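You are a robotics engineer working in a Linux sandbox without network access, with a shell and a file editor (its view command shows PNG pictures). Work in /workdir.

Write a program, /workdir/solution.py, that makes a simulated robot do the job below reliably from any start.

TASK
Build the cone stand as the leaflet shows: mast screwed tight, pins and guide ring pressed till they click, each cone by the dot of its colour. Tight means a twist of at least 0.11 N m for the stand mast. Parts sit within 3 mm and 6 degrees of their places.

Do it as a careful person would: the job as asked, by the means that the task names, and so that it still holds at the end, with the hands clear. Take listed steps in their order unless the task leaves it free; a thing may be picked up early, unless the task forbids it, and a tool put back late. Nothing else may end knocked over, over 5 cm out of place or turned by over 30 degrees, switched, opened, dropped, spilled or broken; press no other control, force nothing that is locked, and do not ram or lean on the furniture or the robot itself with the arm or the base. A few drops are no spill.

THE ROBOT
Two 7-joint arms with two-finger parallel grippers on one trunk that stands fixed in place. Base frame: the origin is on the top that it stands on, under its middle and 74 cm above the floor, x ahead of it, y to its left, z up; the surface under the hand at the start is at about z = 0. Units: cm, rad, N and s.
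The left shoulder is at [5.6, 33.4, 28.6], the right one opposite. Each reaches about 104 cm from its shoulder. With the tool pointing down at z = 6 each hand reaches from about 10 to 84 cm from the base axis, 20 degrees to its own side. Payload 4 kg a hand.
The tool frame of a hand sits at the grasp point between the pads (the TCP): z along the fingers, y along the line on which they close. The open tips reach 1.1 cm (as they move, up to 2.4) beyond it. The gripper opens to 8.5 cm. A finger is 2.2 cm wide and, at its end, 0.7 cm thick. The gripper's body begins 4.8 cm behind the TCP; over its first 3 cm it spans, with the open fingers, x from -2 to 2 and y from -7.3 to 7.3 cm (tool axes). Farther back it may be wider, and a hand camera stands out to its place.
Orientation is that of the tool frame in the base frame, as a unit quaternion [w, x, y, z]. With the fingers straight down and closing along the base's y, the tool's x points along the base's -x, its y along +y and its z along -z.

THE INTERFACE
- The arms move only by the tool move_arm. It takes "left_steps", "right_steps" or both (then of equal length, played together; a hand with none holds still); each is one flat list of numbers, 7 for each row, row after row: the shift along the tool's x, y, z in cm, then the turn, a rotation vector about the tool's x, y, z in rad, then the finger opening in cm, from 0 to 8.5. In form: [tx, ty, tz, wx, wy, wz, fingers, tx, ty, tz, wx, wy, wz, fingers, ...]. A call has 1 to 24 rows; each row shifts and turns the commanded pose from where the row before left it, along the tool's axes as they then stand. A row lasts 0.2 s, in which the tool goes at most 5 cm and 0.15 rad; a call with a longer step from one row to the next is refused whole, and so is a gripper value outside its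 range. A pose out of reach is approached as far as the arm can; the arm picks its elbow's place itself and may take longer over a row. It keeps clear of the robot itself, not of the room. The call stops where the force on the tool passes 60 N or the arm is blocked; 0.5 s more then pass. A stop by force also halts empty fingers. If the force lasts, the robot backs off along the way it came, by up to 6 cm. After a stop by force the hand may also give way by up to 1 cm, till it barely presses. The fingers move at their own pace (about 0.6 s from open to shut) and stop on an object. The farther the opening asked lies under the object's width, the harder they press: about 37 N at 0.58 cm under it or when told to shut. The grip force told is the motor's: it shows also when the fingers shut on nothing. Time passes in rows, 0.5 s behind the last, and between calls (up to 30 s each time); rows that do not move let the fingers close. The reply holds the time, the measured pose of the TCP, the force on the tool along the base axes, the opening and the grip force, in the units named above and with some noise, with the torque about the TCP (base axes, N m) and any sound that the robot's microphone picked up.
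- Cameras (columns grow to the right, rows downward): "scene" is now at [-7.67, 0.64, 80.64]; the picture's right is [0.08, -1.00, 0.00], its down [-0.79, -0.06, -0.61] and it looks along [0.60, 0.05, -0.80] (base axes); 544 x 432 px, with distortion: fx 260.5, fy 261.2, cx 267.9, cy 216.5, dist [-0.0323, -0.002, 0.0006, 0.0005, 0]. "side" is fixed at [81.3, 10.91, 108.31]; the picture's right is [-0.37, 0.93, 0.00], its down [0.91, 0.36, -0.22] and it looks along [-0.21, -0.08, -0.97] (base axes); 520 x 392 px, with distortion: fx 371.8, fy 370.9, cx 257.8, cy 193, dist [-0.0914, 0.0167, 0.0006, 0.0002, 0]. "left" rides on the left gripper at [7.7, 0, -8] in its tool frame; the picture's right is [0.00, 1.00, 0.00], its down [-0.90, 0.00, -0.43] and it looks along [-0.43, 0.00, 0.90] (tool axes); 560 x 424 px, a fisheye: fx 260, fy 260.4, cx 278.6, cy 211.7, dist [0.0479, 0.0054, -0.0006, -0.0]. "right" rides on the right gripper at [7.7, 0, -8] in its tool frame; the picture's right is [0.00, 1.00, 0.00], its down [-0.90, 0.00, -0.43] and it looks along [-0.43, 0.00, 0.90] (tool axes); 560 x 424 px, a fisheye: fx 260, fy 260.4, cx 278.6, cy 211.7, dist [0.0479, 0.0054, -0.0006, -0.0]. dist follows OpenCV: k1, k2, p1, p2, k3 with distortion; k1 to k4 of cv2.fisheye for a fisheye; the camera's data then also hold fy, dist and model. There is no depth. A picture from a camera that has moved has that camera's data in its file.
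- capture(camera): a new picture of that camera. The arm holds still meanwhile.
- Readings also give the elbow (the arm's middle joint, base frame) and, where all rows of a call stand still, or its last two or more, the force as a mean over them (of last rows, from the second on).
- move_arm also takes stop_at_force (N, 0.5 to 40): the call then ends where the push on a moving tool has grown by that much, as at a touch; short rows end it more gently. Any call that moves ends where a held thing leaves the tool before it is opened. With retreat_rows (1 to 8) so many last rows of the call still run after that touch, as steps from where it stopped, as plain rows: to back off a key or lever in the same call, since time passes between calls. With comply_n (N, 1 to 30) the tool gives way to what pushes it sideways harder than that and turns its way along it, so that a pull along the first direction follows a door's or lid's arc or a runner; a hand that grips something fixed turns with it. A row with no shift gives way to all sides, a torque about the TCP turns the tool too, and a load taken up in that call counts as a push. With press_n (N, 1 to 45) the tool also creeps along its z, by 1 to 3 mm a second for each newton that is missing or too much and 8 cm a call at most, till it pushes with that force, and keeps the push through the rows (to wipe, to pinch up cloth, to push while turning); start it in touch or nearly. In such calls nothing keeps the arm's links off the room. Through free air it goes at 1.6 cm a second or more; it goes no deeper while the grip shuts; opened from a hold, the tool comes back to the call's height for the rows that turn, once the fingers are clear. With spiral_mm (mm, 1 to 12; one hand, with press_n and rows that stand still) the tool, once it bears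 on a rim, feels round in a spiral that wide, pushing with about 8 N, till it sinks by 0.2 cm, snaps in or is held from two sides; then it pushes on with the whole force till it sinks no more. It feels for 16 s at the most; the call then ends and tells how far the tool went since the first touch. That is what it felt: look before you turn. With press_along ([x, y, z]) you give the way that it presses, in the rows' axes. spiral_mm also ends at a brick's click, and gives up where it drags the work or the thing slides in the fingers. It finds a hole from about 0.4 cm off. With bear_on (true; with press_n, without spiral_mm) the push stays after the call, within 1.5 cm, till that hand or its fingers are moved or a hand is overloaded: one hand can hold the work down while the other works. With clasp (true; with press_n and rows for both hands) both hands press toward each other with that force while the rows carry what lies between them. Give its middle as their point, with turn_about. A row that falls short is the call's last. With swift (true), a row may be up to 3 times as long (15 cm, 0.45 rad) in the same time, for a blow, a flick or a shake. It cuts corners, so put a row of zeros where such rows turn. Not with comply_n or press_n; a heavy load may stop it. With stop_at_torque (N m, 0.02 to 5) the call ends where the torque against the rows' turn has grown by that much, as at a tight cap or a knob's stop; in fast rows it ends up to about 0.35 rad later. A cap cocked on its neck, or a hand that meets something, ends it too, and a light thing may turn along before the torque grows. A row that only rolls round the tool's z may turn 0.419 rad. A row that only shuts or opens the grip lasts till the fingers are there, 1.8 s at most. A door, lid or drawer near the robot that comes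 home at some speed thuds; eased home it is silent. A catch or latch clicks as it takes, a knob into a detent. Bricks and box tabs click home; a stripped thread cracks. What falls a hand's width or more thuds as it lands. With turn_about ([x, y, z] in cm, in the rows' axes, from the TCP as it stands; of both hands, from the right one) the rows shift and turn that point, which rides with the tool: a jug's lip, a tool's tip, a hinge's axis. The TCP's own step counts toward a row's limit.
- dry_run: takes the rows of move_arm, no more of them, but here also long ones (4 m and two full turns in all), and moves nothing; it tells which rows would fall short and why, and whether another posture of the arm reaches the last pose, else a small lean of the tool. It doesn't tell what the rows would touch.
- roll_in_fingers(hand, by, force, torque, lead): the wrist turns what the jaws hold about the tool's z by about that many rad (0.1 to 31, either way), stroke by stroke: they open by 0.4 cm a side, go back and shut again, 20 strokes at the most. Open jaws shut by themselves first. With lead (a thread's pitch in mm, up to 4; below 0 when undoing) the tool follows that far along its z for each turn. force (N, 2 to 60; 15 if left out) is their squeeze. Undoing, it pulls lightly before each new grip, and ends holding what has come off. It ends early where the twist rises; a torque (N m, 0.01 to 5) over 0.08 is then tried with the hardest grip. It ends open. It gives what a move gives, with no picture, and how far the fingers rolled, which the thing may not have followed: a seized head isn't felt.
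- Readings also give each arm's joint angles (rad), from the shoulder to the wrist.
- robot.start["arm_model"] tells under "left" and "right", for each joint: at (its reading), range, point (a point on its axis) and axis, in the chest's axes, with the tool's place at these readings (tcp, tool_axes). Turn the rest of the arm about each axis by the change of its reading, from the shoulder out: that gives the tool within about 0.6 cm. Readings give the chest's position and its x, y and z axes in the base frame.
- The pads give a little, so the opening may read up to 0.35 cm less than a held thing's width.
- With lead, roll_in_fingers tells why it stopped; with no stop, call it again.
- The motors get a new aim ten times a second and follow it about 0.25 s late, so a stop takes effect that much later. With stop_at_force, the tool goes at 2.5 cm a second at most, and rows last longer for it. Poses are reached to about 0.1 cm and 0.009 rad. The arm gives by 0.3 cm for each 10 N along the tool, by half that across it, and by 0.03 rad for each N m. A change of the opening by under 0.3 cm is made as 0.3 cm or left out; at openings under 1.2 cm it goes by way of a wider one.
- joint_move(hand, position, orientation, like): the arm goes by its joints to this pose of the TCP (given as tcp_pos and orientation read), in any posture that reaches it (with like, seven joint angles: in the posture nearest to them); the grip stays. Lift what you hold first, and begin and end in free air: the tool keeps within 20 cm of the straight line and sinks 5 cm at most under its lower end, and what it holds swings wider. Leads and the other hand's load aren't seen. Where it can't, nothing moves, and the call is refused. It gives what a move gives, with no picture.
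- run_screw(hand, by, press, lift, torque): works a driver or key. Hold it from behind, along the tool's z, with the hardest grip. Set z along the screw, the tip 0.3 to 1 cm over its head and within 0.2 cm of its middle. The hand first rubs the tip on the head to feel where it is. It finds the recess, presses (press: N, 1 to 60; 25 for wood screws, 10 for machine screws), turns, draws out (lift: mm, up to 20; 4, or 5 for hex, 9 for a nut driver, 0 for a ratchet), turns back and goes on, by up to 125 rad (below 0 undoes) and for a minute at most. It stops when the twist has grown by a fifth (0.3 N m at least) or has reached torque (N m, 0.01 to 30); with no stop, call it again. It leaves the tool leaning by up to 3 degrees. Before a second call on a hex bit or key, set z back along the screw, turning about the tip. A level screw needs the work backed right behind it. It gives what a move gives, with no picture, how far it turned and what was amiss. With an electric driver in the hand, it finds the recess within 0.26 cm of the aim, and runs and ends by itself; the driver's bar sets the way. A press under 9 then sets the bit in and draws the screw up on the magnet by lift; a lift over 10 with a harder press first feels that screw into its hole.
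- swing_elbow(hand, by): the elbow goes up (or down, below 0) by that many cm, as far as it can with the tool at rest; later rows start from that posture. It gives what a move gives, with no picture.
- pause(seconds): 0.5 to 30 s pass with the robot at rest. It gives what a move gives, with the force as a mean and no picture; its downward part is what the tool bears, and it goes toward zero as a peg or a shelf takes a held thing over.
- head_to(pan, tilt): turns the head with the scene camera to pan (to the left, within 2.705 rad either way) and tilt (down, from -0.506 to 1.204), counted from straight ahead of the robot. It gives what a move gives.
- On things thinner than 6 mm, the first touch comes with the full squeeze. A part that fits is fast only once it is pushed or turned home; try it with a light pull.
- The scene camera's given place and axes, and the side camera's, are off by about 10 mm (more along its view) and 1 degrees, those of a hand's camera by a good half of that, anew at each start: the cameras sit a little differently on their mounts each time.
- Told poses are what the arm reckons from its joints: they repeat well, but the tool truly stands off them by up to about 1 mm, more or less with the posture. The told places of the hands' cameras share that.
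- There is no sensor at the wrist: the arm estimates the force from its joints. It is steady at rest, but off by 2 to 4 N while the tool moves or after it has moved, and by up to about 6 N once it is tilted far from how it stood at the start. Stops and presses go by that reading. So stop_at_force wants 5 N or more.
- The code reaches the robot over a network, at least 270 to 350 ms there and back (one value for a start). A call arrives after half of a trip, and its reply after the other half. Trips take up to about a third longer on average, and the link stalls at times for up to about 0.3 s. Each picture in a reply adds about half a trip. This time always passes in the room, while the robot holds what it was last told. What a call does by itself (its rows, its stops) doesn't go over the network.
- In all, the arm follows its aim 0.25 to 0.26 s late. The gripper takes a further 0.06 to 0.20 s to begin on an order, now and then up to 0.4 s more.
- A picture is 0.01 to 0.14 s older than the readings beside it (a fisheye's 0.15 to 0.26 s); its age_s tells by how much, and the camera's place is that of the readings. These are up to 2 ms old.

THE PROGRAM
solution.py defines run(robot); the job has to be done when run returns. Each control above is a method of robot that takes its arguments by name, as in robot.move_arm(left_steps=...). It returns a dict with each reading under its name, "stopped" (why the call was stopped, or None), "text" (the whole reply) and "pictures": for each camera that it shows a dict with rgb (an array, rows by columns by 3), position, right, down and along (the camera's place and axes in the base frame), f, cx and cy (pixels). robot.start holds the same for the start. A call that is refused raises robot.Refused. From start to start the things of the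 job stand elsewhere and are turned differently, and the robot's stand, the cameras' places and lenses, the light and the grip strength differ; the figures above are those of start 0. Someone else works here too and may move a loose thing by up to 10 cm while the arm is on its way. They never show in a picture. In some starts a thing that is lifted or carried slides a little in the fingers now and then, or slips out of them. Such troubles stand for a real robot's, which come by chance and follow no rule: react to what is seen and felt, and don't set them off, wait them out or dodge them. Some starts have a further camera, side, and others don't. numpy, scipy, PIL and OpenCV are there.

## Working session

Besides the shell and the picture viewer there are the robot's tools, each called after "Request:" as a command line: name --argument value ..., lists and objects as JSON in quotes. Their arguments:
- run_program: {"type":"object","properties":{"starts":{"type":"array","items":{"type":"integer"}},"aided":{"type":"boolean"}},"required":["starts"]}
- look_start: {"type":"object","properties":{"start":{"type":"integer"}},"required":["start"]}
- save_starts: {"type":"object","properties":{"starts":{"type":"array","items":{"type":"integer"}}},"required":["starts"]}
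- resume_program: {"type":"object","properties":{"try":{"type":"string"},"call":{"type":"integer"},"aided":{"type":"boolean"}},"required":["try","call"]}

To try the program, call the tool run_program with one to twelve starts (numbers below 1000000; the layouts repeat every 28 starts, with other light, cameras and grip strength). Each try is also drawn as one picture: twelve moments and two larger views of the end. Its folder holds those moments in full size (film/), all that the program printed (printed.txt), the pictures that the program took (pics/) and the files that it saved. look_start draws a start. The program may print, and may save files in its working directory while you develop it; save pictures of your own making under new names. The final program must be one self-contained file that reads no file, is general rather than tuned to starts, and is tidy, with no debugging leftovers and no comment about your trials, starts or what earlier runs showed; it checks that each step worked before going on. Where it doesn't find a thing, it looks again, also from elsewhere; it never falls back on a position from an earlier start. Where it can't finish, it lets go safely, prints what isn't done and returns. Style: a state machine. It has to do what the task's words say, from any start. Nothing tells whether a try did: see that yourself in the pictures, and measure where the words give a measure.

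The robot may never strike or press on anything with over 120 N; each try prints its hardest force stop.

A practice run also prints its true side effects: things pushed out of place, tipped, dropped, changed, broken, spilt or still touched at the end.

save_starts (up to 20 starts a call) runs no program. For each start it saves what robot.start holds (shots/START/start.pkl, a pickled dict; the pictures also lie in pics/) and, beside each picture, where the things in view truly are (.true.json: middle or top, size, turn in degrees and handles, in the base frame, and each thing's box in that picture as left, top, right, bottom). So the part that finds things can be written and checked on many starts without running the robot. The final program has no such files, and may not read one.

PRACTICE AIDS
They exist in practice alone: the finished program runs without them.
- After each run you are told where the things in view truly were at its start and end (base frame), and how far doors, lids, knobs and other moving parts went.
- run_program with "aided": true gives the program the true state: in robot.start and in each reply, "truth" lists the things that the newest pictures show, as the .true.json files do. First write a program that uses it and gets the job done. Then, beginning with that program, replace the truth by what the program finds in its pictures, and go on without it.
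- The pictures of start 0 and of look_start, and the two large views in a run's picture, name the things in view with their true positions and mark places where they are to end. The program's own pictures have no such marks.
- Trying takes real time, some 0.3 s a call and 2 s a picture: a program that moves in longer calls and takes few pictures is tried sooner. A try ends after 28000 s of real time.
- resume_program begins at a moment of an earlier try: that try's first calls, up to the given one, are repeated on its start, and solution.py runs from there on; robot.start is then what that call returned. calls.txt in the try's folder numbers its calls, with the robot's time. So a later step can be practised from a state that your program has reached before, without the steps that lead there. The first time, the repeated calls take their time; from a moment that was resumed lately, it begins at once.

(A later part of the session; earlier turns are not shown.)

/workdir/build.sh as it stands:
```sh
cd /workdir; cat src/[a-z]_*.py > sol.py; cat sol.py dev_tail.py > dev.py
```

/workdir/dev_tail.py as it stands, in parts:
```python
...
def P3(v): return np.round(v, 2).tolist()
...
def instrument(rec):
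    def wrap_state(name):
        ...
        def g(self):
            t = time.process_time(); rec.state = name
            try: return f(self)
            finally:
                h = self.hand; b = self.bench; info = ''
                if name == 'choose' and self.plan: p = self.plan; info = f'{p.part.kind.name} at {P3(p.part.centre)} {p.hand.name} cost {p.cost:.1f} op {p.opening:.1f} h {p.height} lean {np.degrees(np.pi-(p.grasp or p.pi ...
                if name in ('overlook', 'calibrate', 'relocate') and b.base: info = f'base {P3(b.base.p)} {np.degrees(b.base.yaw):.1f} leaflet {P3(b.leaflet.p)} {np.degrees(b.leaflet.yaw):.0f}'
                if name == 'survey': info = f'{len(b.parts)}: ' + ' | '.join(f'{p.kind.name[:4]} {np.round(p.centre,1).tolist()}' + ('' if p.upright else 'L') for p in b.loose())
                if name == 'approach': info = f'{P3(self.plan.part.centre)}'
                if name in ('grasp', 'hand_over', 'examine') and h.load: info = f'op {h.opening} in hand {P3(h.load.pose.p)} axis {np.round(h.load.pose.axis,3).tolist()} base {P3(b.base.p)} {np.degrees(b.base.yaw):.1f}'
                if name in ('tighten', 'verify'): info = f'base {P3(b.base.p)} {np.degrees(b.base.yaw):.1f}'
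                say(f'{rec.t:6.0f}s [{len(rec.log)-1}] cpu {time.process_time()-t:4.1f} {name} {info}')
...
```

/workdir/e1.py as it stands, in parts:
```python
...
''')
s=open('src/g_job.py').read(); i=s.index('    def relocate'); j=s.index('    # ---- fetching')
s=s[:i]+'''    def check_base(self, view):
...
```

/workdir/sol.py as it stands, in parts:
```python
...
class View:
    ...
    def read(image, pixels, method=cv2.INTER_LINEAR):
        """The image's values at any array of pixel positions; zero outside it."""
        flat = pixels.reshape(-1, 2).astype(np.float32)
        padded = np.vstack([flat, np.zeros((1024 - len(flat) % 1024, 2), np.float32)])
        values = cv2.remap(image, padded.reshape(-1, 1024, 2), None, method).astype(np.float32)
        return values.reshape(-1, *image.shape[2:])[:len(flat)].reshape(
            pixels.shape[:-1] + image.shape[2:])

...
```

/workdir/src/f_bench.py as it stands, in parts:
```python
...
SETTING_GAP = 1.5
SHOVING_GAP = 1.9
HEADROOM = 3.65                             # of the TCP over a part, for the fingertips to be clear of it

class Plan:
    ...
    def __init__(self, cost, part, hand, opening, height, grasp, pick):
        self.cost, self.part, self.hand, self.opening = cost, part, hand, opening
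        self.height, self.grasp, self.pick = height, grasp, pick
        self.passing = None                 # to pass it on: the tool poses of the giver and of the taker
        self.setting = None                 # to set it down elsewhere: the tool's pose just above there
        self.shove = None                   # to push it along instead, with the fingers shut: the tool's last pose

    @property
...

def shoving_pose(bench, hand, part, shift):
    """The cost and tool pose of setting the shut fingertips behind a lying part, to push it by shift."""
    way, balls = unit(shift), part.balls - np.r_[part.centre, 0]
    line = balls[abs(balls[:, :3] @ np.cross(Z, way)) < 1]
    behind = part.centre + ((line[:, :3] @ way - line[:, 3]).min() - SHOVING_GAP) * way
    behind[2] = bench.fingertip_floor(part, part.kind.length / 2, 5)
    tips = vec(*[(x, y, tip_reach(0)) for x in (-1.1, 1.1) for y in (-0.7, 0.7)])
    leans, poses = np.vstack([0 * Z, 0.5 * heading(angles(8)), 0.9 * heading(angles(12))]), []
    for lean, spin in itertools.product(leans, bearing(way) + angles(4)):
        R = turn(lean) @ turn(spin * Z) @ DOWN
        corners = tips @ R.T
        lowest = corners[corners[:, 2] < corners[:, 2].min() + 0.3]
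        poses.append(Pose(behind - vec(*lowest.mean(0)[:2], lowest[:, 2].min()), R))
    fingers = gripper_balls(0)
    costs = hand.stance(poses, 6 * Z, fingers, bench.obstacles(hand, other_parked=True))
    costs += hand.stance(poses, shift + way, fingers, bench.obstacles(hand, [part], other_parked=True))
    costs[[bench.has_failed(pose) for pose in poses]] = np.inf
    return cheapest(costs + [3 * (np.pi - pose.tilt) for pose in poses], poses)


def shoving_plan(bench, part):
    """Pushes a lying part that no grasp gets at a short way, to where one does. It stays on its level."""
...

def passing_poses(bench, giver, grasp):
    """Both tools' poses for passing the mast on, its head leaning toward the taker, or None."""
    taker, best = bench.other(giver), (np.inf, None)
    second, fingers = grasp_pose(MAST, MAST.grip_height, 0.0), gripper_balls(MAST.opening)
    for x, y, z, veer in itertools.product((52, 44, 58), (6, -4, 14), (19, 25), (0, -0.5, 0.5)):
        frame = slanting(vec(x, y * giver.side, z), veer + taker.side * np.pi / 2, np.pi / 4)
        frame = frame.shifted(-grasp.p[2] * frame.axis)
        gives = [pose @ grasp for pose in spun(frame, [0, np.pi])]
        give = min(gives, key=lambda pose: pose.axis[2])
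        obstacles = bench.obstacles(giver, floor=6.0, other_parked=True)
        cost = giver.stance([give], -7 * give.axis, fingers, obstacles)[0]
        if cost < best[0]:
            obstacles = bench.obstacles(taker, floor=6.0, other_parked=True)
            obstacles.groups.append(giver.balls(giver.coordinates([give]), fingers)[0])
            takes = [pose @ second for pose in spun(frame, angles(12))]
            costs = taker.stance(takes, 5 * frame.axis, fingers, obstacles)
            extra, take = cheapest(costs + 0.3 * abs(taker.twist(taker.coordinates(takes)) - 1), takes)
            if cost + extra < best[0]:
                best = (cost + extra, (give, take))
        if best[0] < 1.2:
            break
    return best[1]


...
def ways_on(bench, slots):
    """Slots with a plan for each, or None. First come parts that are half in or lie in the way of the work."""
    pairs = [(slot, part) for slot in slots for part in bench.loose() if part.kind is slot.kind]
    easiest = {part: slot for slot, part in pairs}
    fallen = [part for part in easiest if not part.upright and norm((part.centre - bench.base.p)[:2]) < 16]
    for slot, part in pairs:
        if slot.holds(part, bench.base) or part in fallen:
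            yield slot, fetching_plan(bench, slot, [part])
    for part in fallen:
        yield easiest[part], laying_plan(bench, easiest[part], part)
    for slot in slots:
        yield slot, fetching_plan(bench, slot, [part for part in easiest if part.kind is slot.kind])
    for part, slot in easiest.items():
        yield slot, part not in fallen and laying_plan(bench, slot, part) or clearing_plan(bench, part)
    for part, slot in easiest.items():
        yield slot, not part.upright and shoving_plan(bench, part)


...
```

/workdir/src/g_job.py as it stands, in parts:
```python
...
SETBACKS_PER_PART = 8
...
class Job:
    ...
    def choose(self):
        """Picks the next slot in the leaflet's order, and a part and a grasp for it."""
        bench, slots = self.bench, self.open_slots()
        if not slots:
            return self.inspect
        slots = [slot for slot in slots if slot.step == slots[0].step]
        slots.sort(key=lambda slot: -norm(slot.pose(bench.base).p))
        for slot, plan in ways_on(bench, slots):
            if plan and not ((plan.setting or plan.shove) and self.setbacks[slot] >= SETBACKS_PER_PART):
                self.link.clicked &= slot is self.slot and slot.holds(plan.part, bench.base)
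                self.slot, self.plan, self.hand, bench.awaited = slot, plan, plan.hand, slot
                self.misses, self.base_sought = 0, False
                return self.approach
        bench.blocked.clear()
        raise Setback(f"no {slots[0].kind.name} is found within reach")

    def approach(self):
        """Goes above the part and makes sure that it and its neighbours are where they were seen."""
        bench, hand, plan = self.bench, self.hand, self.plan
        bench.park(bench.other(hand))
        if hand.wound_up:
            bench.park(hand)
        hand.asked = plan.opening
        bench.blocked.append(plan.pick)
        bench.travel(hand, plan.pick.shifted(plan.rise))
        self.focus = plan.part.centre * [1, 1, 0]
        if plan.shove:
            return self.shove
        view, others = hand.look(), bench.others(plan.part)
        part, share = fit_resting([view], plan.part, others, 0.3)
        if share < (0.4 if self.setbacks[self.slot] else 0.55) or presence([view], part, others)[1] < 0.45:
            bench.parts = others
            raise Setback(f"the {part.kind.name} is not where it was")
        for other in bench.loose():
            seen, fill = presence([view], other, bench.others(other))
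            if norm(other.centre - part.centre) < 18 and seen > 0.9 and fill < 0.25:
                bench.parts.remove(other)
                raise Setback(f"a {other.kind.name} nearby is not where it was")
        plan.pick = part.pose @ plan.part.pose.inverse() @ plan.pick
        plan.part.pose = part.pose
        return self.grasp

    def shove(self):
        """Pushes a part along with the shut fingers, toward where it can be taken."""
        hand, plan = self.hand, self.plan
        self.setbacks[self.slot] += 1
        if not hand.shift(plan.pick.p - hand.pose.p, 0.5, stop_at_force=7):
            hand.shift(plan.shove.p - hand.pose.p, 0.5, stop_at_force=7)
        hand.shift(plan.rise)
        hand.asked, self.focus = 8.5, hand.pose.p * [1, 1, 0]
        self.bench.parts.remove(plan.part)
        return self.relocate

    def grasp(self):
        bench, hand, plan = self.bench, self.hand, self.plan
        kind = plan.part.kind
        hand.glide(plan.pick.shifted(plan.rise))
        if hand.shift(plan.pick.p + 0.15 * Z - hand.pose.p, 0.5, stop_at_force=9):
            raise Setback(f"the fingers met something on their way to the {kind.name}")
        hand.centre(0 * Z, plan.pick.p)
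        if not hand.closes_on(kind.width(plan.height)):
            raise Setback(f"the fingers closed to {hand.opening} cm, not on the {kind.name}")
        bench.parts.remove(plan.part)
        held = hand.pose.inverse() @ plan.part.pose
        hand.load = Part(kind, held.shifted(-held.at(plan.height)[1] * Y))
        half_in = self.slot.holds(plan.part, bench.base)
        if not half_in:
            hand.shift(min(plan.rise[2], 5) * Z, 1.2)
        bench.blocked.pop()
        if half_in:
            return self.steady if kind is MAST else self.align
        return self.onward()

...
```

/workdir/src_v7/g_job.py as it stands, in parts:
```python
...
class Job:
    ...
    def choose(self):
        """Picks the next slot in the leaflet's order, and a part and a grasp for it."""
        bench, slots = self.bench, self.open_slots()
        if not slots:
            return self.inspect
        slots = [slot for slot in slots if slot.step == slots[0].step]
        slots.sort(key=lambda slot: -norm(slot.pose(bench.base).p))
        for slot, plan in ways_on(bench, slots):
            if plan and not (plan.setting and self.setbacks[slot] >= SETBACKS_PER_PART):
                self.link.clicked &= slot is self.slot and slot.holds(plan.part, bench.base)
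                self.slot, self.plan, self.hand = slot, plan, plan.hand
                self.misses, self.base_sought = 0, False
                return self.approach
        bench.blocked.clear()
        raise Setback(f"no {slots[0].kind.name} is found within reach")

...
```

```bash
cd /workdir && cp -r src src_v8 && python - <<'E'
import re
from ed import sub
s=open('src/f_bench.py').read()
a=s.index('def shoving_pose'); b=s.index('def passing_poses')
s=s[:a]+s[b:]
s=s.replace('''    for part, slot in easiest.items():
        yield slot, not part.upright and shoving_plan(bench, part)
''','')
s=s.replace('SHOVING_GAP = 1.9\n','')
s=s.replace('''        self.shove = None                   # to push it along instead, with the fingers shut: the tool's last pose
''','')
open('src/f_bench.py','w').write(s)
s=open('src/g_job.py').read()
a=s.index('    def shove(self)'); b=s.index('    def grasp(self)')
s=s[:a]+s[b:]
s=s.replace('''        if plan.shove:
            return self.shove
''','')
s=s.replace("not ((plan.setting or plan.shove) and self.setbacks[slot] >= SETBACKS_PER_PART)","not (plan.setting and self.setbacks[slot] >= SETBACKS_PER_PART)")
open('src/g_job.py','w').write(s)
s=open('dev_tail.py').read()
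s=s.replace(" + (f' SHOVE {P3(p.pick.p)} {P3(p.shove.p)}' if p.shove else '')","")
open('dev_tail.py','w').write(s)
E
grep -n -i "shov" src/*.py dev_tail.py; sh build.sh; python -c "import sol"; cat src/a_geometry.py
```

```text
dev_tail.py:88:    for n in 'overlook calibrate survey choose approach grasp hand_over carry examine steady align enter insert settle click start_thread tighten release verify recover give_up finish put_down inspect relocate set_aside shove'.split():
"""Builds the cone stand in the leaflet's order: mast, pins, holders, cones, guide ring.

Lengths are in cm, angles in rad, forces in N. Every part is a solid of revolution whose
own frame has its origin in the middle of its lower end and z along its axis.
"""
import collections
import copy
import itertools

import cv2
import numpy as np
from scipy.ndimage import gaussian_filter1d
from scipy.optimize import least_squares
from scipy.spatial import ConvexHull
from scipy.spatial.distance import cdist
from scipy.spatial.transform import Rotation

# ---------------------------------------------------------------------------- geometry

X, Y, Z = np.eye(3)
DOWN = np.diag([-1.0, 1.0, -1.0])


def vec(*values):
    return np.array(values, float)


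def norm(v):
    return np.sqrt(np.einsum("...i,...i", v, v))


def unit(v):
    return v / (norm(v)[..., None] + 1e-12)


def wrap(angle, period=2 * np.pi):
    return (angle + period / 2) % period - period / 2


def turn(rotvec):
    return Rotation.from_rotvec(rotvec).as_matrix()


def heading(angle):
    """Level unit vectors at these angles."""
    angle = np.asarray(angle, float)
    return np.stack([np.cos(angle), np.sin(angle), 0 * angle], -1)


def bearing(v):
    return np.arctan2(v[..., 1], v[..., 0])


def swing(a, b):
    """Rotation vector of the shortest turn from direction a to direction b."""
    axis = np.cross(a, b)
    return unit(axis) * np.arctan2(norm(axis), np.sum(a * b, -1))[..., None]


def ramp(x, zero, one):
    return np.clip((x - zero) / (one - zero), 0, 1)


def angles(count):
    return np.arange(count) * 2 * np.pi / count


class Pose:
    def __init__(self, p=(0, 0, 0), R=np.eye(3)):
        self.p, self.R = np.array(p, float), R

    def __matmul__(self, other):
        return Pose(self.apply(other.p), self.R @ other.R)

    def inverse(self):
        return Pose(-self.R.T @ self.p, self.R.T)

    def apply(self, points):
        return points @ self.R.T + self.p

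    def local(self, points):
        return (points - self.p) @ self.R

    def shifted(self, shift):
        return Pose(self.p + shift, self.R)

    def turned(self, rotvec, about):
        R = turn(rotvec)
        return Pose(about + R @ (self.p - about), R @ self.R)

    def at(self, height):
        """The point on the z axis at this height."""
        return self.p + height * self.axis

    @property
    def axis(self):
        return self.R[:, 2]

    @property
    def tilt(self):
        return np.arccos(np.clip(self.R[2, 2], -1, 1))

    @property
    def yaw(self):
        return bearing(self.R[:, 0])


def slanting(point, direction, tilt):
    """A pose whose axis is tilted toward this compass direction, with its y axis level."""
    return Pose(point, turn(direction * Z) @ turn(tilt * Y))


# ---------------------------------------------------------------------------- the kit

class Solid:
    """One evenly coloured piece of a part, given by its (height, radius) profile."""

    def __init__(self, look, *profile):
        self.look = look
        self.h, self.r = np.array(profile, float).T
        self.middle = (self.h[0] + self.h[-1]) / 2
        heights = np.linspace(self.h[0], self.h[-1], 9)[1:-1]
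        ring = self.radius(heights)[:, None, None] * heading(angles(5))
        self.skin = (self.r[:, None, None] * heading(angles(12)) + self.h[:, None, None] * Z).reshape(-1, 3)
        self.inside = (0.75 * ring + heights[:, None, None] * Z).reshape(-1, 3)
        self.around = (ring + 0.6 * unit(ring) + heights[:, None, None] * Z).reshape(-1, 3)

    def radius(self, h):
        return np.interp(h, self.h, self.r, left=-1.0, right=-1.0)

    def crossed(self, eye, points, beyond=False, skin=0.02):
        """Whether the sight lines to these points (and on beyond them) pass through it."""
        ray = unit(points - eye)
        flat = np.maximum(ray[:, 0] ** 2 + ray[:, 1] ** 2, 1e-9)
        nearest = -(ray[:, :2] @ eye[:2]) / flat
        miss = eye[:2] @ eye[:2] - flat * nearest ** 2
        half = np.sqrt(np.maximum(self.r.max() ** 2 - miss, 0) / flat)
        rise = np.where(abs(ray[:, 2]) < 1e-6, 1e-6, ray[:, 2])
        ends = np.sort((self.h[[0, -1]] + [skin, -skin] - eye[2]) / rise[:, None], 1)
        first = np.maximum(np.maximum(nearest - half, ends[:, 0]), 0)
        last = np.minimum(nearest + half, ends[:, 1])
        if not beyond:
            last = np.minimum(last, norm(points - eye) - 0.1)
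        steps = first[:, None] + (last - first)[:, None] * np.linspace(0, 1, 40)
        q = eye + steps[..., None] * ray[:, None]
        return (last > first) & (norm(q[..., :2]) < self.radius(q[..., 2]) - skin).any(1)

    def outline(self, eye, spacing):
        """Points of the silhouette seen from eye, with its tangents and outward directions."""
        rows = []
        for h, r in zip(self.h, self.r):
            out = heading(angles(int(np.clip(2 * np.pi * r / spacing, 12, 64))))
            rows.append((r * out + h * Z, np.cross(Z, out), out))
        for h0, h1, r0, r1 in zip(self.h, self.h[1:], self.r, self.r[1:]):
            slope = (r1 - r0) / (h1 - h0)
            cosine = (r0 + slope * (eye[2] - h0)) / (norm(eye[:2]) + 1e-9)
            if h1 - h0 > 0.25 and abs(cosine) < 1:
                h = np.linspace(h0, h1, int(np.clip((h1 - h0) / spacing, 1, 30)) + 2)[1:-1, None]
                for side in (-1, 1):
                    out = heading(bearing(eye) + side * np.arccos(cosine)) + 0 * h
                    rows.append(((r0 + slope * (h - h0)) * out + h * Z, Z + slope * out, out))
        points, tangents, outward = (np.vstack(column) for column in zip(*rows))
        keep = ~self.crossed(eye, points, beyond=True, skin=0.015)
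        return points[keep], tangents[keep], outward[keep]


class Kind:
    """A sort of part: its pieces (the first is the one searched for) and how it is held."""

    def __init__(self, name, solids, grip_height, opening, lying):
        self.name, self.solids = name, solids
        self.grip_height = grip_height      # where the middle of the pads goes
        self.grip_width = self.width(grip_height)
        self.opening = opening              # of the fingers on their way to it
        self.lying = lying                  # on its side: height of the origin, rise of the axis
        self.length = max(solid.h[-1] for solid in solids)
        self.rims = vec(*[(0, side * self.radius(h), h) for h in np.linspace(0.02, 0.98, 12) * self.length
                          for side in (-1, 1)])
        self.skin = np.vstack([solid.skin for solid in solids])
        self.balls = np.array([ball for h in np.arange(0.28, self.length, 0.7) for ball in self.balls_at(h)])

    def radius(self, h):
        return np.max([solid.radius(h) for solid in self.solids], 0)

    def width(self, height):
        """What the fingers close to with the middle of the pads at this height."""
        return 2 * self.radius(height + np.linspace(-1.5, 1.5, 7)).max()

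    def balls_at(self, h):
        """Balls (x, y, z, radius) that fill the part at this height."""
        radius = max(self.radius(h), self.radius(h + 0.4))
        size = min(radius, max(0.7, min(h, self.length - h) + 0.4))
        if size > radius - 0.45:
            return [(0, 0, min(h, self.length + 0.3 - radius), radius)]
        return [(*((radius - size) * out + h * Z), size) for out in heading(angles(8))]


def cone_kind(colour):
    thread = Solid(colour, (0.3, 2.33), (8.45, 1.74), (9.0, 1.0))
    core = Solid("steel", (9.0, 0.93), (9.99, 0.87))
    bore = Solid("shade", (9.99, 0.59), (10.0, 0.59))
    foot = Solid(None, (0.0, 2.42), (0.3, 2.42))
    return Kind(colour + " cone", [thread, core, bore, foot], 8.3, 6.2, (2.42, -0.07))


COLOURS = ("red", "yellow", "green", "blue")
MAST = Kind("mast", [Solid("purple", (16.9, 1.1), (19.9, 1.1)),
                     Solid("steel", (0.0, 0.8), (16.9, 0.8)),
                     Solid("steel", (19.9, 0.4), (21.2, 0.4))], 18.2, 4.6, (0.8, 0.018))
PIN = Kind("pin", [Solid("purple", (0.0, 0.22), (0.12, 0.33), (1.2, 0.33), (1.201, 0.8), (1.5, 0.8),
                         (1.501, 0.4), (8.5, 0.4), (8.8, 0.22))], 3.85, 2.6, (0.87, -0.056))
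HOLDER = Kind("holder", [Solid("dark", (0.3, 1.32), (4.05, 0.95), (4.2, 0.82)),
                         Solid("steel", (0.0, 2.2), (0.3, 2.2))], 3.7, 4.4, (2.1, -0.32))
RING = Kind("guide ring", [Solid("purple", (0.0, 1.08), (2.5, 1.08), (2.7, 0.92))], 2.6, 4.4, None)
CONES = {colour: cone_kind(colour) for colour in COLOURS}
TAPERED = (HOLDER, *CONES.values())         # these may tip in the fingers
KIT = {MAST: 1, PIN: 4, HOLDER: 4, **{cone: 1 for cone in CONES.values()}, RING: 1}

RING_RADIUS, WIRE_RADIUS = 7.05, 0.2
HOOP, SPOKES = heading(angles(48)), np.repeat(heading(angles(4)), 8, 0)
WIRES = WIRE_RADIUS * Z + np.vstack([RING_RADIUS * HOOP, SPOKES * np.tile(np.linspace(2, 6.3, 8), 4)[:, None]])
RING.rims = WIRES[1::2]
RING.skin = np.vstack([RING.skin, WIRES])
RING.balls = np.vstack([RING.balls, np.c_[RING.rims, np.full(len(RING.rims), 0.4)]])

BASE_HALF, BASE_TOP = 9.0, 1.8
CORNERS = vec([1, 1, 0], [-1, 1, 0], [-1, -1, 0], [1, -1, 0])
HOLES, HOLE_RADIUS = 5.0 * CORNERS + BASE_TOP * Z, 0.38
DOTS, DOT_RADIUS = 7.9 * CORNERS + BASE_TOP * Z, 0.74
TRAY_FLOOR, PIN_IN_RACK, CRADLE_AXIS = 0.45, 0.8, 2.1

# The leaflet's stand is a wedge; its sheet leans back from the front edge.
LEAFLET = vec(*[(x, y, z) for x in (-21, 21) for y, z in ((-9.65, 0), (5.2, 26.5), (9.65, 0))])


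class Part:
    def __init__(self, kind, pose):
        self.kind, self.pose = kind, pose
        self.slot = None                    # set once it is built in

    @property
    def centre(self):
        return self.pose.at(self.kind.length / 2)

    @property
    def balls(self):
        return np.c_[self.pose.apply(self.kind.balls[:, :3]), self.kind.balls[:, 3]]

    @property
    def top(self):
        return self.pose.apply(self.kind.skin)[:, 2].max()

    @property
    def bottom(self):
        return self.pose.apply(self.kind.skin)[:, 2].min()

    @property
    def upright(self):
        return self.pose.tilt < 0.5


# ---------------------------------------------------------------------------- the gripper

CAMERA_MOUNT = Pose((7.687, 0.0, -7.995), np.array([[0.0, -0.9026, -0.4305],
                                                    [1.0, 0.0, 0.0],
                                                    [0.0, -0.4305, 0.9026]]))
PAD_LENGTH = 3.75


def tip_reach(opening):
    """How far the fingertips stand beyond the TCP."""
    return 1.05 + 5.5 * (np.sqrt(1 - ((opening / 2 - 0.49) / 5.7) ** 2) - 0.751)


def gripper_hulls(opening):
    """Convex pieces of the gripper that its own camera sees, as corners in the tool frame."""
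    y, tip = opening / 2, tip_reach(opening)
    sections = [(1.2, [(y - 0.05, tip + 0.1), (y + 0.8, tip + 0.1), (y + 1.55, tip - 0.6),
                       (y + 1.55, tip - 4.2), (y - 0.05, tip - 4.2)]),
                (1.45, [(y + 0.6, tip - 3.5), (y + 3.0, tip - 3.7), (7.2, -6.0), (6.4, -8.8),
                        (y + 1.0, tip - 5.0)]),
                (2.05, [(y + 0.05, tip - 4.0), (y + 1.6, tip - 4.0), (2.2, -7.5), (0.5, -7.0)]),
                (2.05, [(0.0, -4.6), (2.2, -4.5), (4.4, -8.0), (0.0, -8.0)])]
    return [vec(*[(x, side * a, b) for a, b in section for x in (-half, half)])
            for half, section in sections for side in (-1, 1)]


def gripper_balls(opening):
    """Balls (x, y, z, radius) that fill the gripper, its camera and the wrist, in the tool frame."""
    y, tip, outer = opening / 2, tip_reach(opening), 4.9 + 0.1 * opening
    side = [(x, y + 0.42, tip - 0.48, 0.48) for x in (-0.68, 0, 0.68)]
    side += [(x, y + 0.72, tip - back, 0.78) for x in (-0.4, 0.4) for back in (1.4, 2.4, 3.4)]
    side += [(0, y + 1.7, tip - 4.9, 1.6), (0, (y + 1.7 + outer) / 2, tip / 2 - 5.5, 1.7),
             (0, outer, -6.2, 1.7), (0, 4.2, -8.2, 2.0), (0, 2.0, -7.6, 2.3),
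             (6.5, 3.0, -15.3, 1.9), (4.0, 3.2, -15.3, 1.8)]
    middle = [(0, 0, -6.9, 2.2), (-3.9, 0, -9, 2.0), (-3.9, 0, -11, 2.0), (8.3, 0, -9.7, 2.1),
              (5.5, 0, -11, 1.8), (6.5, 0, -15.3, 1.9), (0, 0, -27, 5.3), (0, 0, -31, 6.0)]
    middle += [(0, 0, -back, 3.95) for back in (11.5, 14, 17, 20, 23)]
    return np.vstack([side, np.array(side) * [1, -1, 1, 1], middle])
```

```bash
cd /workdir && cat src/b_vision.py
```

```text
# ---------------------------------------------------------------------------- pictures

WARM_WHITE = vec(0.02, -0.05)


class View:
    """A picture with its camera. A hand camera's view also knows the tool's pose."""

    def __init__(self, picture, hand=None, tool=None, opening=None):
        self.rgb = np.ascontiguousarray(picture["rgb"])
        self.focal = vec(picture["f"], picture.get("fy", picture["f"]))
        self.centre = vec(picture["cx"], picture["cy"])
        self.dist = np.r_[picture.get("dist", []), np.zeros(5)]
        self.fisheye = picture.get("model") == "fisheye"
        self.camera = told_camera(picture)
        self.hand, self.tool, self.opening = hand, tool, opening
        casts = [] if hand is None else hand.casts
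        casts.append(colour_cast(self.rgb))
        self.cast, self.looks = np.median(casts, 0), {}
        self.usable = np.ones(self.rgb.shape[:2], np.uint8)
        if hand is not None:
            self.remount(hand.mount)

    def remount(self, mount):
        """Places the camera by this pose on the tool and masks the gripper out."""
        self.camera = self.tool @ mount
        self.usable[:] = 0
        cv2.circle(self.usable, tuple(int(c) for c in self.centre), int(1.1 * self.focal[0]), 1, -1)
        self.mask_gripper(self.tool, self.opening)

    def mask_gripper(self, tool, opening):
        usable = self.without([tool.apply(corners) for corners in gripper_hulls(opening)])
        self.usable = cv2.erode(usable, np.ones((3, 3), np.uint8))

    def without(self, bodies):
        """The usable pixels that none of these convex bodies covers."""
        mask = self.usable.copy()
        for corners in bodies:
            if np.all(self.camera.local(corners)[:, 2] > -3):
                cv2.fillConvexPoly(mask, cv2.convexHull(self.project(corners).astype(np.int32)), 0)
        return mask

    def project(self, points, camera=None):
        q = (camera or self.camera).local(points)
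        k, r = self.dist, norm(q[..., :2]) + 1e-12
        if self.fisheye:
            t = np.arctan2(r, q[..., 2])
            s = t * t
            m = q[..., :2] * (t * (1 + s * (k[0] + s * (k[1] + s * (k[2] + s * k[3])))) / r)[..., None]
        else:
            depth = np.maximum(q[..., 2], r / 1.8)
            x, y = q[..., 0] / depth, q[..., 1] / depth
            s = x * x + y * y
            gain = 1 + s * (k[0] + s * (k[1] + s * k[4]))
            m = np.stack([x * gain + 2 * k[2] * x * y + k[3] * (s + 2 * x * x),
                          y * gain + k[2] * (s + 2 * y * y) + 2 * k[3] * x * y], -1)
        return m * self.focal + self.centre

    def rays(self, pixels):
        m, k = (pixels - self.centre) / self.focal, self.dist
        t = d = norm(m)
        for _ in range(8):
            t = d / (1 + t * t * (k[0] + t * t * k[1]))
        t = t if self.fisheye else np.arctan(t)
        return np.c_[unit(m) * np.sin(t)[:, None], np.cos(t)] @ self.camera.R.T

    def pixel_size(self, point):
        return norm(point - self.camera.p) / self.focal[0]

    @staticmethod
    def read(image, pixels, method=cv2.INTER_LINEAR):
        """The image's values at any array of pixel positions; zero outside it."""
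        flat = pixels.reshape(-1, 2).astype(np.float32)
        padded = np.vstack([flat, np.zeros((1024 - len(flat) % 1024, 2), np.float32)])
        values = cv2.remap(image, padded.reshape(-1, 1024, 2), None, method).astype(np.float32)
        return values.reshape(-1, *image.shape[2:])[:len(flat)].reshape(
            pixels.shape[:-1] + image.shape[2:])

    def shows(self, pixels):
        return self.read(self.usable, pixels, cv2.INTER_NEAREST) > 0

    def look(self, name):
        """For each pixel, from 0 to 255, how much it looks like this material."""
        if not self.looks:
            self.looks = material_maps(self.rgb, self.cast)
        return self.looks[name]

    def like(self, name, pixels):
        """The same at these pixel positions, from 0 to 1."""
        return self.read(self.look(name), pixels) / 255


def told_camera(picture):
    u, _, v = np.linalg.svd(np.array([picture["right"], picture["down"], picture["along"]]).T)
    return Pose(picture["position"], u @ v)


def tints_of(rgb):
    """Log ratios of red and of blue to green."""
    log = np.log(rgb + 8.0)
    return log[..., [0, 2]] - log[..., [1]]


def colour_cast(rgb):
    """How far the tints of a picture's pale things are from a warm white."""
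    small = cv2.resize(rgb, None, fx=0.5, fy=0.5, interpolation=cv2.INTER_AREA)
    tints, value = tints_of(small), small.max(-1)
    pale = (value > np.percentile(value, 70)) & (value < 250) & (abs(tints).max(-1) < 0.3)
    return np.clip(np.median(tints[pale], 0) - WARM_WHITE, -0.12, 0.12) if pale.mean() > 0.02 else np.zeros(2)


def material_maps(rgb, cast):
    smooth = cv2.GaussianBlur(rgb.astype(np.float32), (0, 0), 0.7)
    red, blue = np.moveaxis(tints_of(smooth) - cast, -1, 0)
    value = smooth.max(-1) / np.percentile(smooth.max(-1), 90)
    chroma = np.maximum(np.maximum(red, blue), 0) - np.minimum(np.minimum(red, blue), 0)
    slope = np.sqrt(sum(np.sum(np.gradient(smooth, axis=axis) ** 2, -1) for axis in (0, 1)))
    maps = {
        "edge": cv2.GaussianBlur(slope / (slope + 20), (0, 0), 1.2),
        "purple": ramp(red + blue, 0.12, 0.35) * ramp(red - blue, -0.4, -0.2)
        * ramp(red - blue + 0.7 * ramp(value, 0.4, 0.9), 0.75, 0.5),
        "red": ramp(red, 0.2, 0.5) * ramp(0.22 * red - blue, -0.04, 0.04)
        * ramp(0.7 * red + blue, -0.05, 0.1),
        "yellow": ramp(-blue, 0.3, 0.55) * ramp(-0.4 * blue - red, -0.03, 0.08) * ramp(red, -0.2, -0.05),
        "green": ramp(-np.maximum(red, blue), 0.1, 0.28),
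        "blue": ramp(blue, 0.18, 0.33) * ramp(-red, -0.08, 0.05) * ramp(blue + 0.6 * red, -0.05, 0.06),
        "dark": ramp(value, 0.72, 0.45) * ramp(chroma * np.sqrt(np.minimum(value, 0.3) / 0.3), 0.3, 0.18),
        "steel": ramp(chroma, 0.32, 0.18),
        "shade": ramp(chroma, 0.5, 0.3),
        "table": ramp(blue - red, 0.02, 0.11) * ramp(-red, 0.0, 0.06) * ramp(blue, -0.12, -0.05),
        "white": ramp(value, 0.5, 0.75) * ramp(chroma, 0.3, 0.18),
    }
    return {name: np.rint(255 * image).astype(np.uint8) for name, image in maps.items()}


def hidden(eye, points, parts, skip=None):
    """Whether any of these parts stands between the eye and the points."""
    covered = np.zeros(len(points), bool)
    if not len(points):
        return covered
    rays = unit(points - eye)
    for part in parts:
        if norm(np.cross(rays, part.centre - eye)).min() < part.kind.length / 2 + 2.5:
            for solid in part.kind.solids:
                if solid is not skip:
                    covered |= solid.crossed(part.pose.local(eye), part.pose.local(points),
                                             skin=0.02 if skip else -0.08)
    return covered


def peak(scores, offsets):
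    """Place and height of each row's maximum, between the samples."""
    i = np.arange(len(scores))
    k = scores[:, 1:-1].argmax(1) + 1
    a, b, c = scores[i, k - 1], scores[i, k], scores[i, k + 1]
    shift = np.clip((a - c) / np.minimum(2 * (a - 2 * b + c), -1e-9), -1, 1)
    return offsets[k] + shift * (offsets[1] - offsets[0]), b


# ---------------------------------------------------------------------------- finding the base

def find_base(view, near, reach):
    """The likeliest pose of the base (up to quarter turns) within reach of a point, and its score."""
    cell = 0.25
    steps = np.arange(-reach - 12, reach + 12, cell)
    xs, ys = near[0] + steps, near[1] + steps
    grid = np.stack(np.broadcast_arrays(xs[:, None], ys, BASE_TOP), -1)
    pixels = view.project(grid)
    shown = view.shows(pixels)
    plate = view.read(view.rgb.min(-1), pixels)
    closed = cv2.morphologyEx(plate, cv2.MORPH_CLOSE, np.ones((9, 9), np.uint8))
    spots = ramp(1 - plate / (closed + 1), 0.08, 0.35) * shown
    spots = cv2.GaussianBlur(cv2.dilate(spots, np.ones((3, 3), np.uint8)), (0, 0), 1.2)
    plain = view.like("white", pixels) * shown - spots
    within = norm((grid - near)[..., :2]) < reach
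    between = np.vstack([r * heading(angles(4)) for r in (3.5, 5.5, 7.5)] + [3.0 * CORNERS])

    def total(image, offsets):
        return sum(np.roll(image, tuple(-np.rint(o[:2] / cell).astype(int)), (0, 1))
                   for o in offsets) / len(offsets)

    best = (-1.0, None)
    for yaw in np.arange(0, np.pi / 2, 0.045):
        R = turn(yaw * Z)
        score = total(spots, np.vstack([HOLES, DOTS]) @ R.T) * np.maximum(total(plain, between @ R.T), 0)
        i, j = np.unravel_index((score * within).argmax(), score.shape)
        if score[i, j] > best[0]:
            best = (score[i, j], Pose((xs[i], ys[j], 0), R))
    return best[1], best[0]


def refind_base(view, known):
    """The base near its known place, and turned as nearly as can be like it."""
    base, _ = find_base(view, known.p, 13)
    return level_pose([*base.p[:2], known.yaw + wrap(base.yaw - known.yaw, np.pi / 2)])


def base_marks(view, base, parts, slack):
    """The holes and dots that the view shows: their places on the base, and their pixels."""
    out = heading(angles(32))
    design = np.c_[out[:, :2], np.ones(32)]
    marks, pixels = [], []
    for mark, radius in [(m, HOLE_RADIUS) for m in HOLES] + [(m, DOT_RADIUS) for m in DOTS]:
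        centre = base.apply(mark)
        rim = centre + (radius + 0.15) * out
        free = view.shows(view.project(rim)) & ~hidden(view.camera.p, rim, parts)
        if free.mean() < 0.7:
            continue
        tolerance = max(0.03, 0.4 * view.pixel_size(centre))
        for window in (slack, 0.3, 0.22):
            radii = np.linspace(max(radius - window, 0.02), radius + window, 41)
            values = view.read(view.rgb, view.project(centre + out[:, None] * radii[:, None])).min(-1)
            sigma = 0.6 * view.pixel_size(centre) / (radii[1] - radii[0])
            edge, _ = peak(gaussian_filter1d(values, sigma, order=1, mode="nearest"), radii)
            weight = free.astype(float)
            for _ in range(6):
                circle = np.linalg.lstsq(design * weight[:, None], edge * weight, rcond=None)[0]
                error = edge - design @ circle
                weight = free / np.sqrt(1 + (error / tolerance) ** 4)
            centre = centre + vec(circle[0], circle[1], 0)
        contrast = np.median(values[free, -1] - values[free, 0])
        if (np.mean(free & (abs(error) < 1.5 * tolerance)) > 0.62 and contrast > 12
                and abs(circle[2] - radius) < 0.06 + tolerance):
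            marks.append(mark)
            pixels.append(view.project(centre))
    return np.array(marks).reshape(-1, 3), np.array(pixels).reshape(-1, 2)


def level_pose(x):
    return Pose((x[0], x[1], 0), turn(x[2] * Z))


def fit_base(view, base, parts, slack=0.5):
    """Refines the base's pose from one view; returns it and the number of marks that agree."""
    agree = 0
    for window in (slack, 0.3):
        marks, pixels = base_marks(view, base, parts, window)
        if len(marks) < 2:
            return base, 0

        def residuals(x):
            return np.r_[(view.project(level_pose(x).apply(marks)) - pixels).ravel(), 40 * (x[2] - base.yaw)]

        fit = least_squares(residuals, [*base.p[:2], base.yaw], loss="soft_l1", f_scale=0.3)
        base, agree = level_pose(fit.x), int(np.sum(norm(fit.fun[:-1].reshape(-1, 2)) < 1.5))
    return base, agree


def fit_mount(views, sightings, base):
    """Solves for the camera's place on the tool and the base's pose; also gives each view's error."""
    def mount(x):
        return CAMERA_MOUNT @ Pose(x[3:6], turn(x[6:9]))

    def errors(x):
        return [view.project(level_pose(x).apply(marks), view.tool @ mount(x)) - pixels
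                for view, (marks, pixels) in zip(views, sightings)]

    def residuals(x):
        return np.r_[np.vstack(errors(x)).ravel(), 0.3 * x[3:6] / 0.6, 0.3 * x[6:9] / 0.015]

    x = least_squares(residuals, np.r_[base.p[:2], base.yaw, np.zeros(6)],
                      loss="soft_l1", f_scale=0.4, x_scale=[1, 1, 0.1, 1, 1, 1, 0.05, 0.05, 0.05]).x
    return mount(x), level_pose(x), [np.median(norm(e)) for e in errors(x)]


def sight_base(view, base):
    """The base's pose and marks in a view whose camera is only roughly placed, or None."""
    for slack, needed in ((0.6, 3), (0.5, 4), (0.35, 5)):
        sighting = base_marks(view, base, [], slack)
        if len(sighting[0]) < needed:
            return None
        mount, base, errors = fit_mount([view], [sighting], base)
        view.remount(mount)
    return (base, sighting) if errors[0] < 1 else None


def dot_colours(views, base):
    """The colour of the dot at each corner, as the best one-to-one match over the views."""
    hues = dict(zip(COLOURS, heading(np.radians([0, 55, 125, 220]))))
    tints = np.zeros((4, 3))
    for view in views:
        pixels = view.project(base.apply(DOTS[:, None] + 0.3 * CORNERS))
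        colour = view.read(view.rgb, pixels).mean(1) * view.shows(pixels).all(1)[:, None]
        tints += colour @ heading(angles(3))
    return max(itertools.permutations(COLOURS),
               key=lambda order: sum(unit(tint) @ hues[c] for tint, c in zip(tints, order)))


# ---------------------------------------------------------------------------- finding parts

def image_normals(view, points, tangents):
    pixels = view.project(points)
    along = unit(view.project(points + 0.02 * tangents) - pixels)
    return pixels, np.stack([along[:, 1], -along[:, 0]], -1)


def edge_strength(view, pixels, normals, offsets):
    """Relative colour gradient along each normal, and the pixels that it was read at."""
    line = pixels[:, None] + normals[:, None] * offsets[..., None]
    colours = view.read(view.rgb, line)
    slope = norm(gaussian_filter1d(colours, 1.3, axis=1, order=1, mode="nearest"))
    return slope, line


def solid_edges(view, part, solid, others, window):
    """Silhouette points of a piece with the offset (px) and weight of the nearest fitting edge."""
    eye, pose = view.camera.p, part.pose
    points, tangents, outward = solid.outline(pose.local(eye), 3 * view.pixel_size(pose.at(solid.middle)))
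    points, tangents, outward = pose.apply(points), tangents @ pose.R.T, outward @ pose.R.T
    pixels, normals = image_normals(view, points, tangents)
    normals *= np.sign(np.sum((view.project(points + 0.02 * outward) - pixels) * normals, -1))[:, None]
    keep = view.shows(pixels) & view.shows(pixels + 2.5 * normals) & view.shows(pixels - 2.5 * normals)
    keep[keep] = ~(hidden(eye, points[keep], others) | hidden(eye, points[keep], [part], solid))
    points, pixels, normals = points[keep], pixels[keep], normals[keep]
    offsets = np.arange(-window - 3, window + 3.1, 0.5)
    slope, line = edge_strength(view, pixels, normals, offsets)
    match = view.like(solid.look, line)
    inner, outer = np.roll(match, 4, 1), np.roll(match, -4, 1)
    fitting = inner if solid.look == "steel" else inner * ramp(inner - outer, -0.35, 0.4)
    if solid.look in ("dark", "shade"):
        grey = view.read(view.rgb, line).max(-1)
        fitting = inner * ramp(np.roll(grey, -4, 1) / (np.roll(grey, 4, 1) + 5), 1.0, 1.3)
    prior = np.exp(-0.5 * (offsets / (0.7 * window)) ** 2) * (abs(offsets) <= window)
    scores = slope / (slope + 25) * (0.18 + 0.82 * fitting) * prior * view.shows(line)
    rough, strength = peak(scores, offsets)
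    exact, _ = peak(slope * (abs(offsets - rough[:, None]) < 1.3), offsets)
    return points, normals, exact, ramp(strength, 0.04, 0.16)


def wire_edges(view, part, others, window):
    """The same for the middle lines of the guide ring's hoop and spokes."""
    points = part.pose.apply(WIRES)
    pixels, normals = image_normals(view, points, np.vstack([np.cross(Z, HOOP), SPOKES]) @ part.pose.R.T)
    keep = view.shows(pixels + 4 * normals) & view.shows(pixels - 4 * normals)
    keep[keep] = ~hidden(view.camera.p, points[keep], others + [part])
    points, pixels, normals = points[keep], pixels[keep], normals[keep]
    offsets = np.arange(-window - 2, window + 2.1, 0.5)
    half = (WIRE_RADIUS / view.pixel_size(points))[:, None]
    sides = [edge_strength(view, pixels, normals, offsets + side * half)[0] for side in (-1, 1)]
    slope = np.sqrt(sides[0] * sides[1])
    place, strength = peak(slope / (slope + 25) * np.exp(-0.5 * (offsets / window) ** 2), offsets)
    return points, normals, place, 0.5 * ramp(strength, 0.04, 0.16)


def part_edges(view, part, others, window):
    """Measured edges of a part, piece by piece; the last entry tells true edges from lines."""
    found = [(*solid_edges(view, part, solid, others, window), 1.0)
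             for solid in part.kind.solids if solid.look]
    if part.kind is RING:
        found.append((*wire_edges(view, part, others, window), 0.0))
    return found


def fit_part(views, kind, pose, others, spread, frame=np.eye(3), windows=(7, 4, 2.5, 2)):
    """Moves a part's outline onto the edges in the views.

    spread gives the expected shift along and turn about the axes of frame. Returns the
    part and the share of its visible outline that lies on an edge.
    """
    part, start = Part(kind, pose), pose
    pivot = pose.at(kind.grip_height)
    stiffness = np.diag(0.5 / np.r_[spread, 0.25]) ** 2
    x = np.zeros(7)
    for window in windows:
        rows, offsets, weights = [], [], []
        for view in views:
            for points, normals, offset, weight, swell in part_edges(view, part, others, window):
                pixels, arm = view.project(points), points - pivot - frame @ x[:3]
                moves = [axis + 0 * arm for axis in frame.T] + [np.cross(axis, arm) for axis in frame.T]
                rates = [np.sum((view.project(points + 1e-3 * m) - pixels) * normals, -1) * 1e3 for m in moves]
                rows.append(np.c_[np.array(rates).T, np.full(len(points), swell)])
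                offsets.append(offset - swell * x[6])
                weights.append(weight)
        rows, offsets, weights = np.vstack(rows), np.concatenate(offsets), np.concatenate(weights)
        if len(offsets) < 8:
            return part, 0.0
        step = np.zeros(7)
        for scale in np.geomspace(window, max(0.5, window / 5), 6):
            w = 0.3 * weights / (1 + ((offsets - rows @ step) / scale) ** 2) ** 2
            step = np.linalg.solve(rows.T @ (w[:, None] * rows) + stiffness,
                                   rows.T @ (w * offsets) - stiffness @ x)
        x += step
        part = Part(kind, start.turned(frame @ x[3:6], pivot).shifted(frame @ x[:3]))
    return part, np.sum((weights > 0.2) & (abs(offsets - rows @ step) < 1.1)) / (len(offsets) + 6)


def filling(view, part, others):
    """How much of a part's main piece is in sight, and how much of that has its colour."""
    solid = part.kind.solids[0]
    points = part.pose.apply(solid.inside)
    pixels = view.project(points)
    seen = view.shows(pixels) & ~hidden(view.camera.p, points, others)
    share = seen.mean()
    seen &= ~hidden(view.camera.p, points, [part], solid)
    fill = view.like(solid.look, pixels)[seen].mean() if seen.any() else 0.0
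    if solid.look in COLOURS:               # thread shines white when it is seen along the cone
        fill /= 1 - 0.4 * (unit(view.camera.p - part.centre) @ part.pose.axis) ** 6
    return share, min(fill, 1.0)
```

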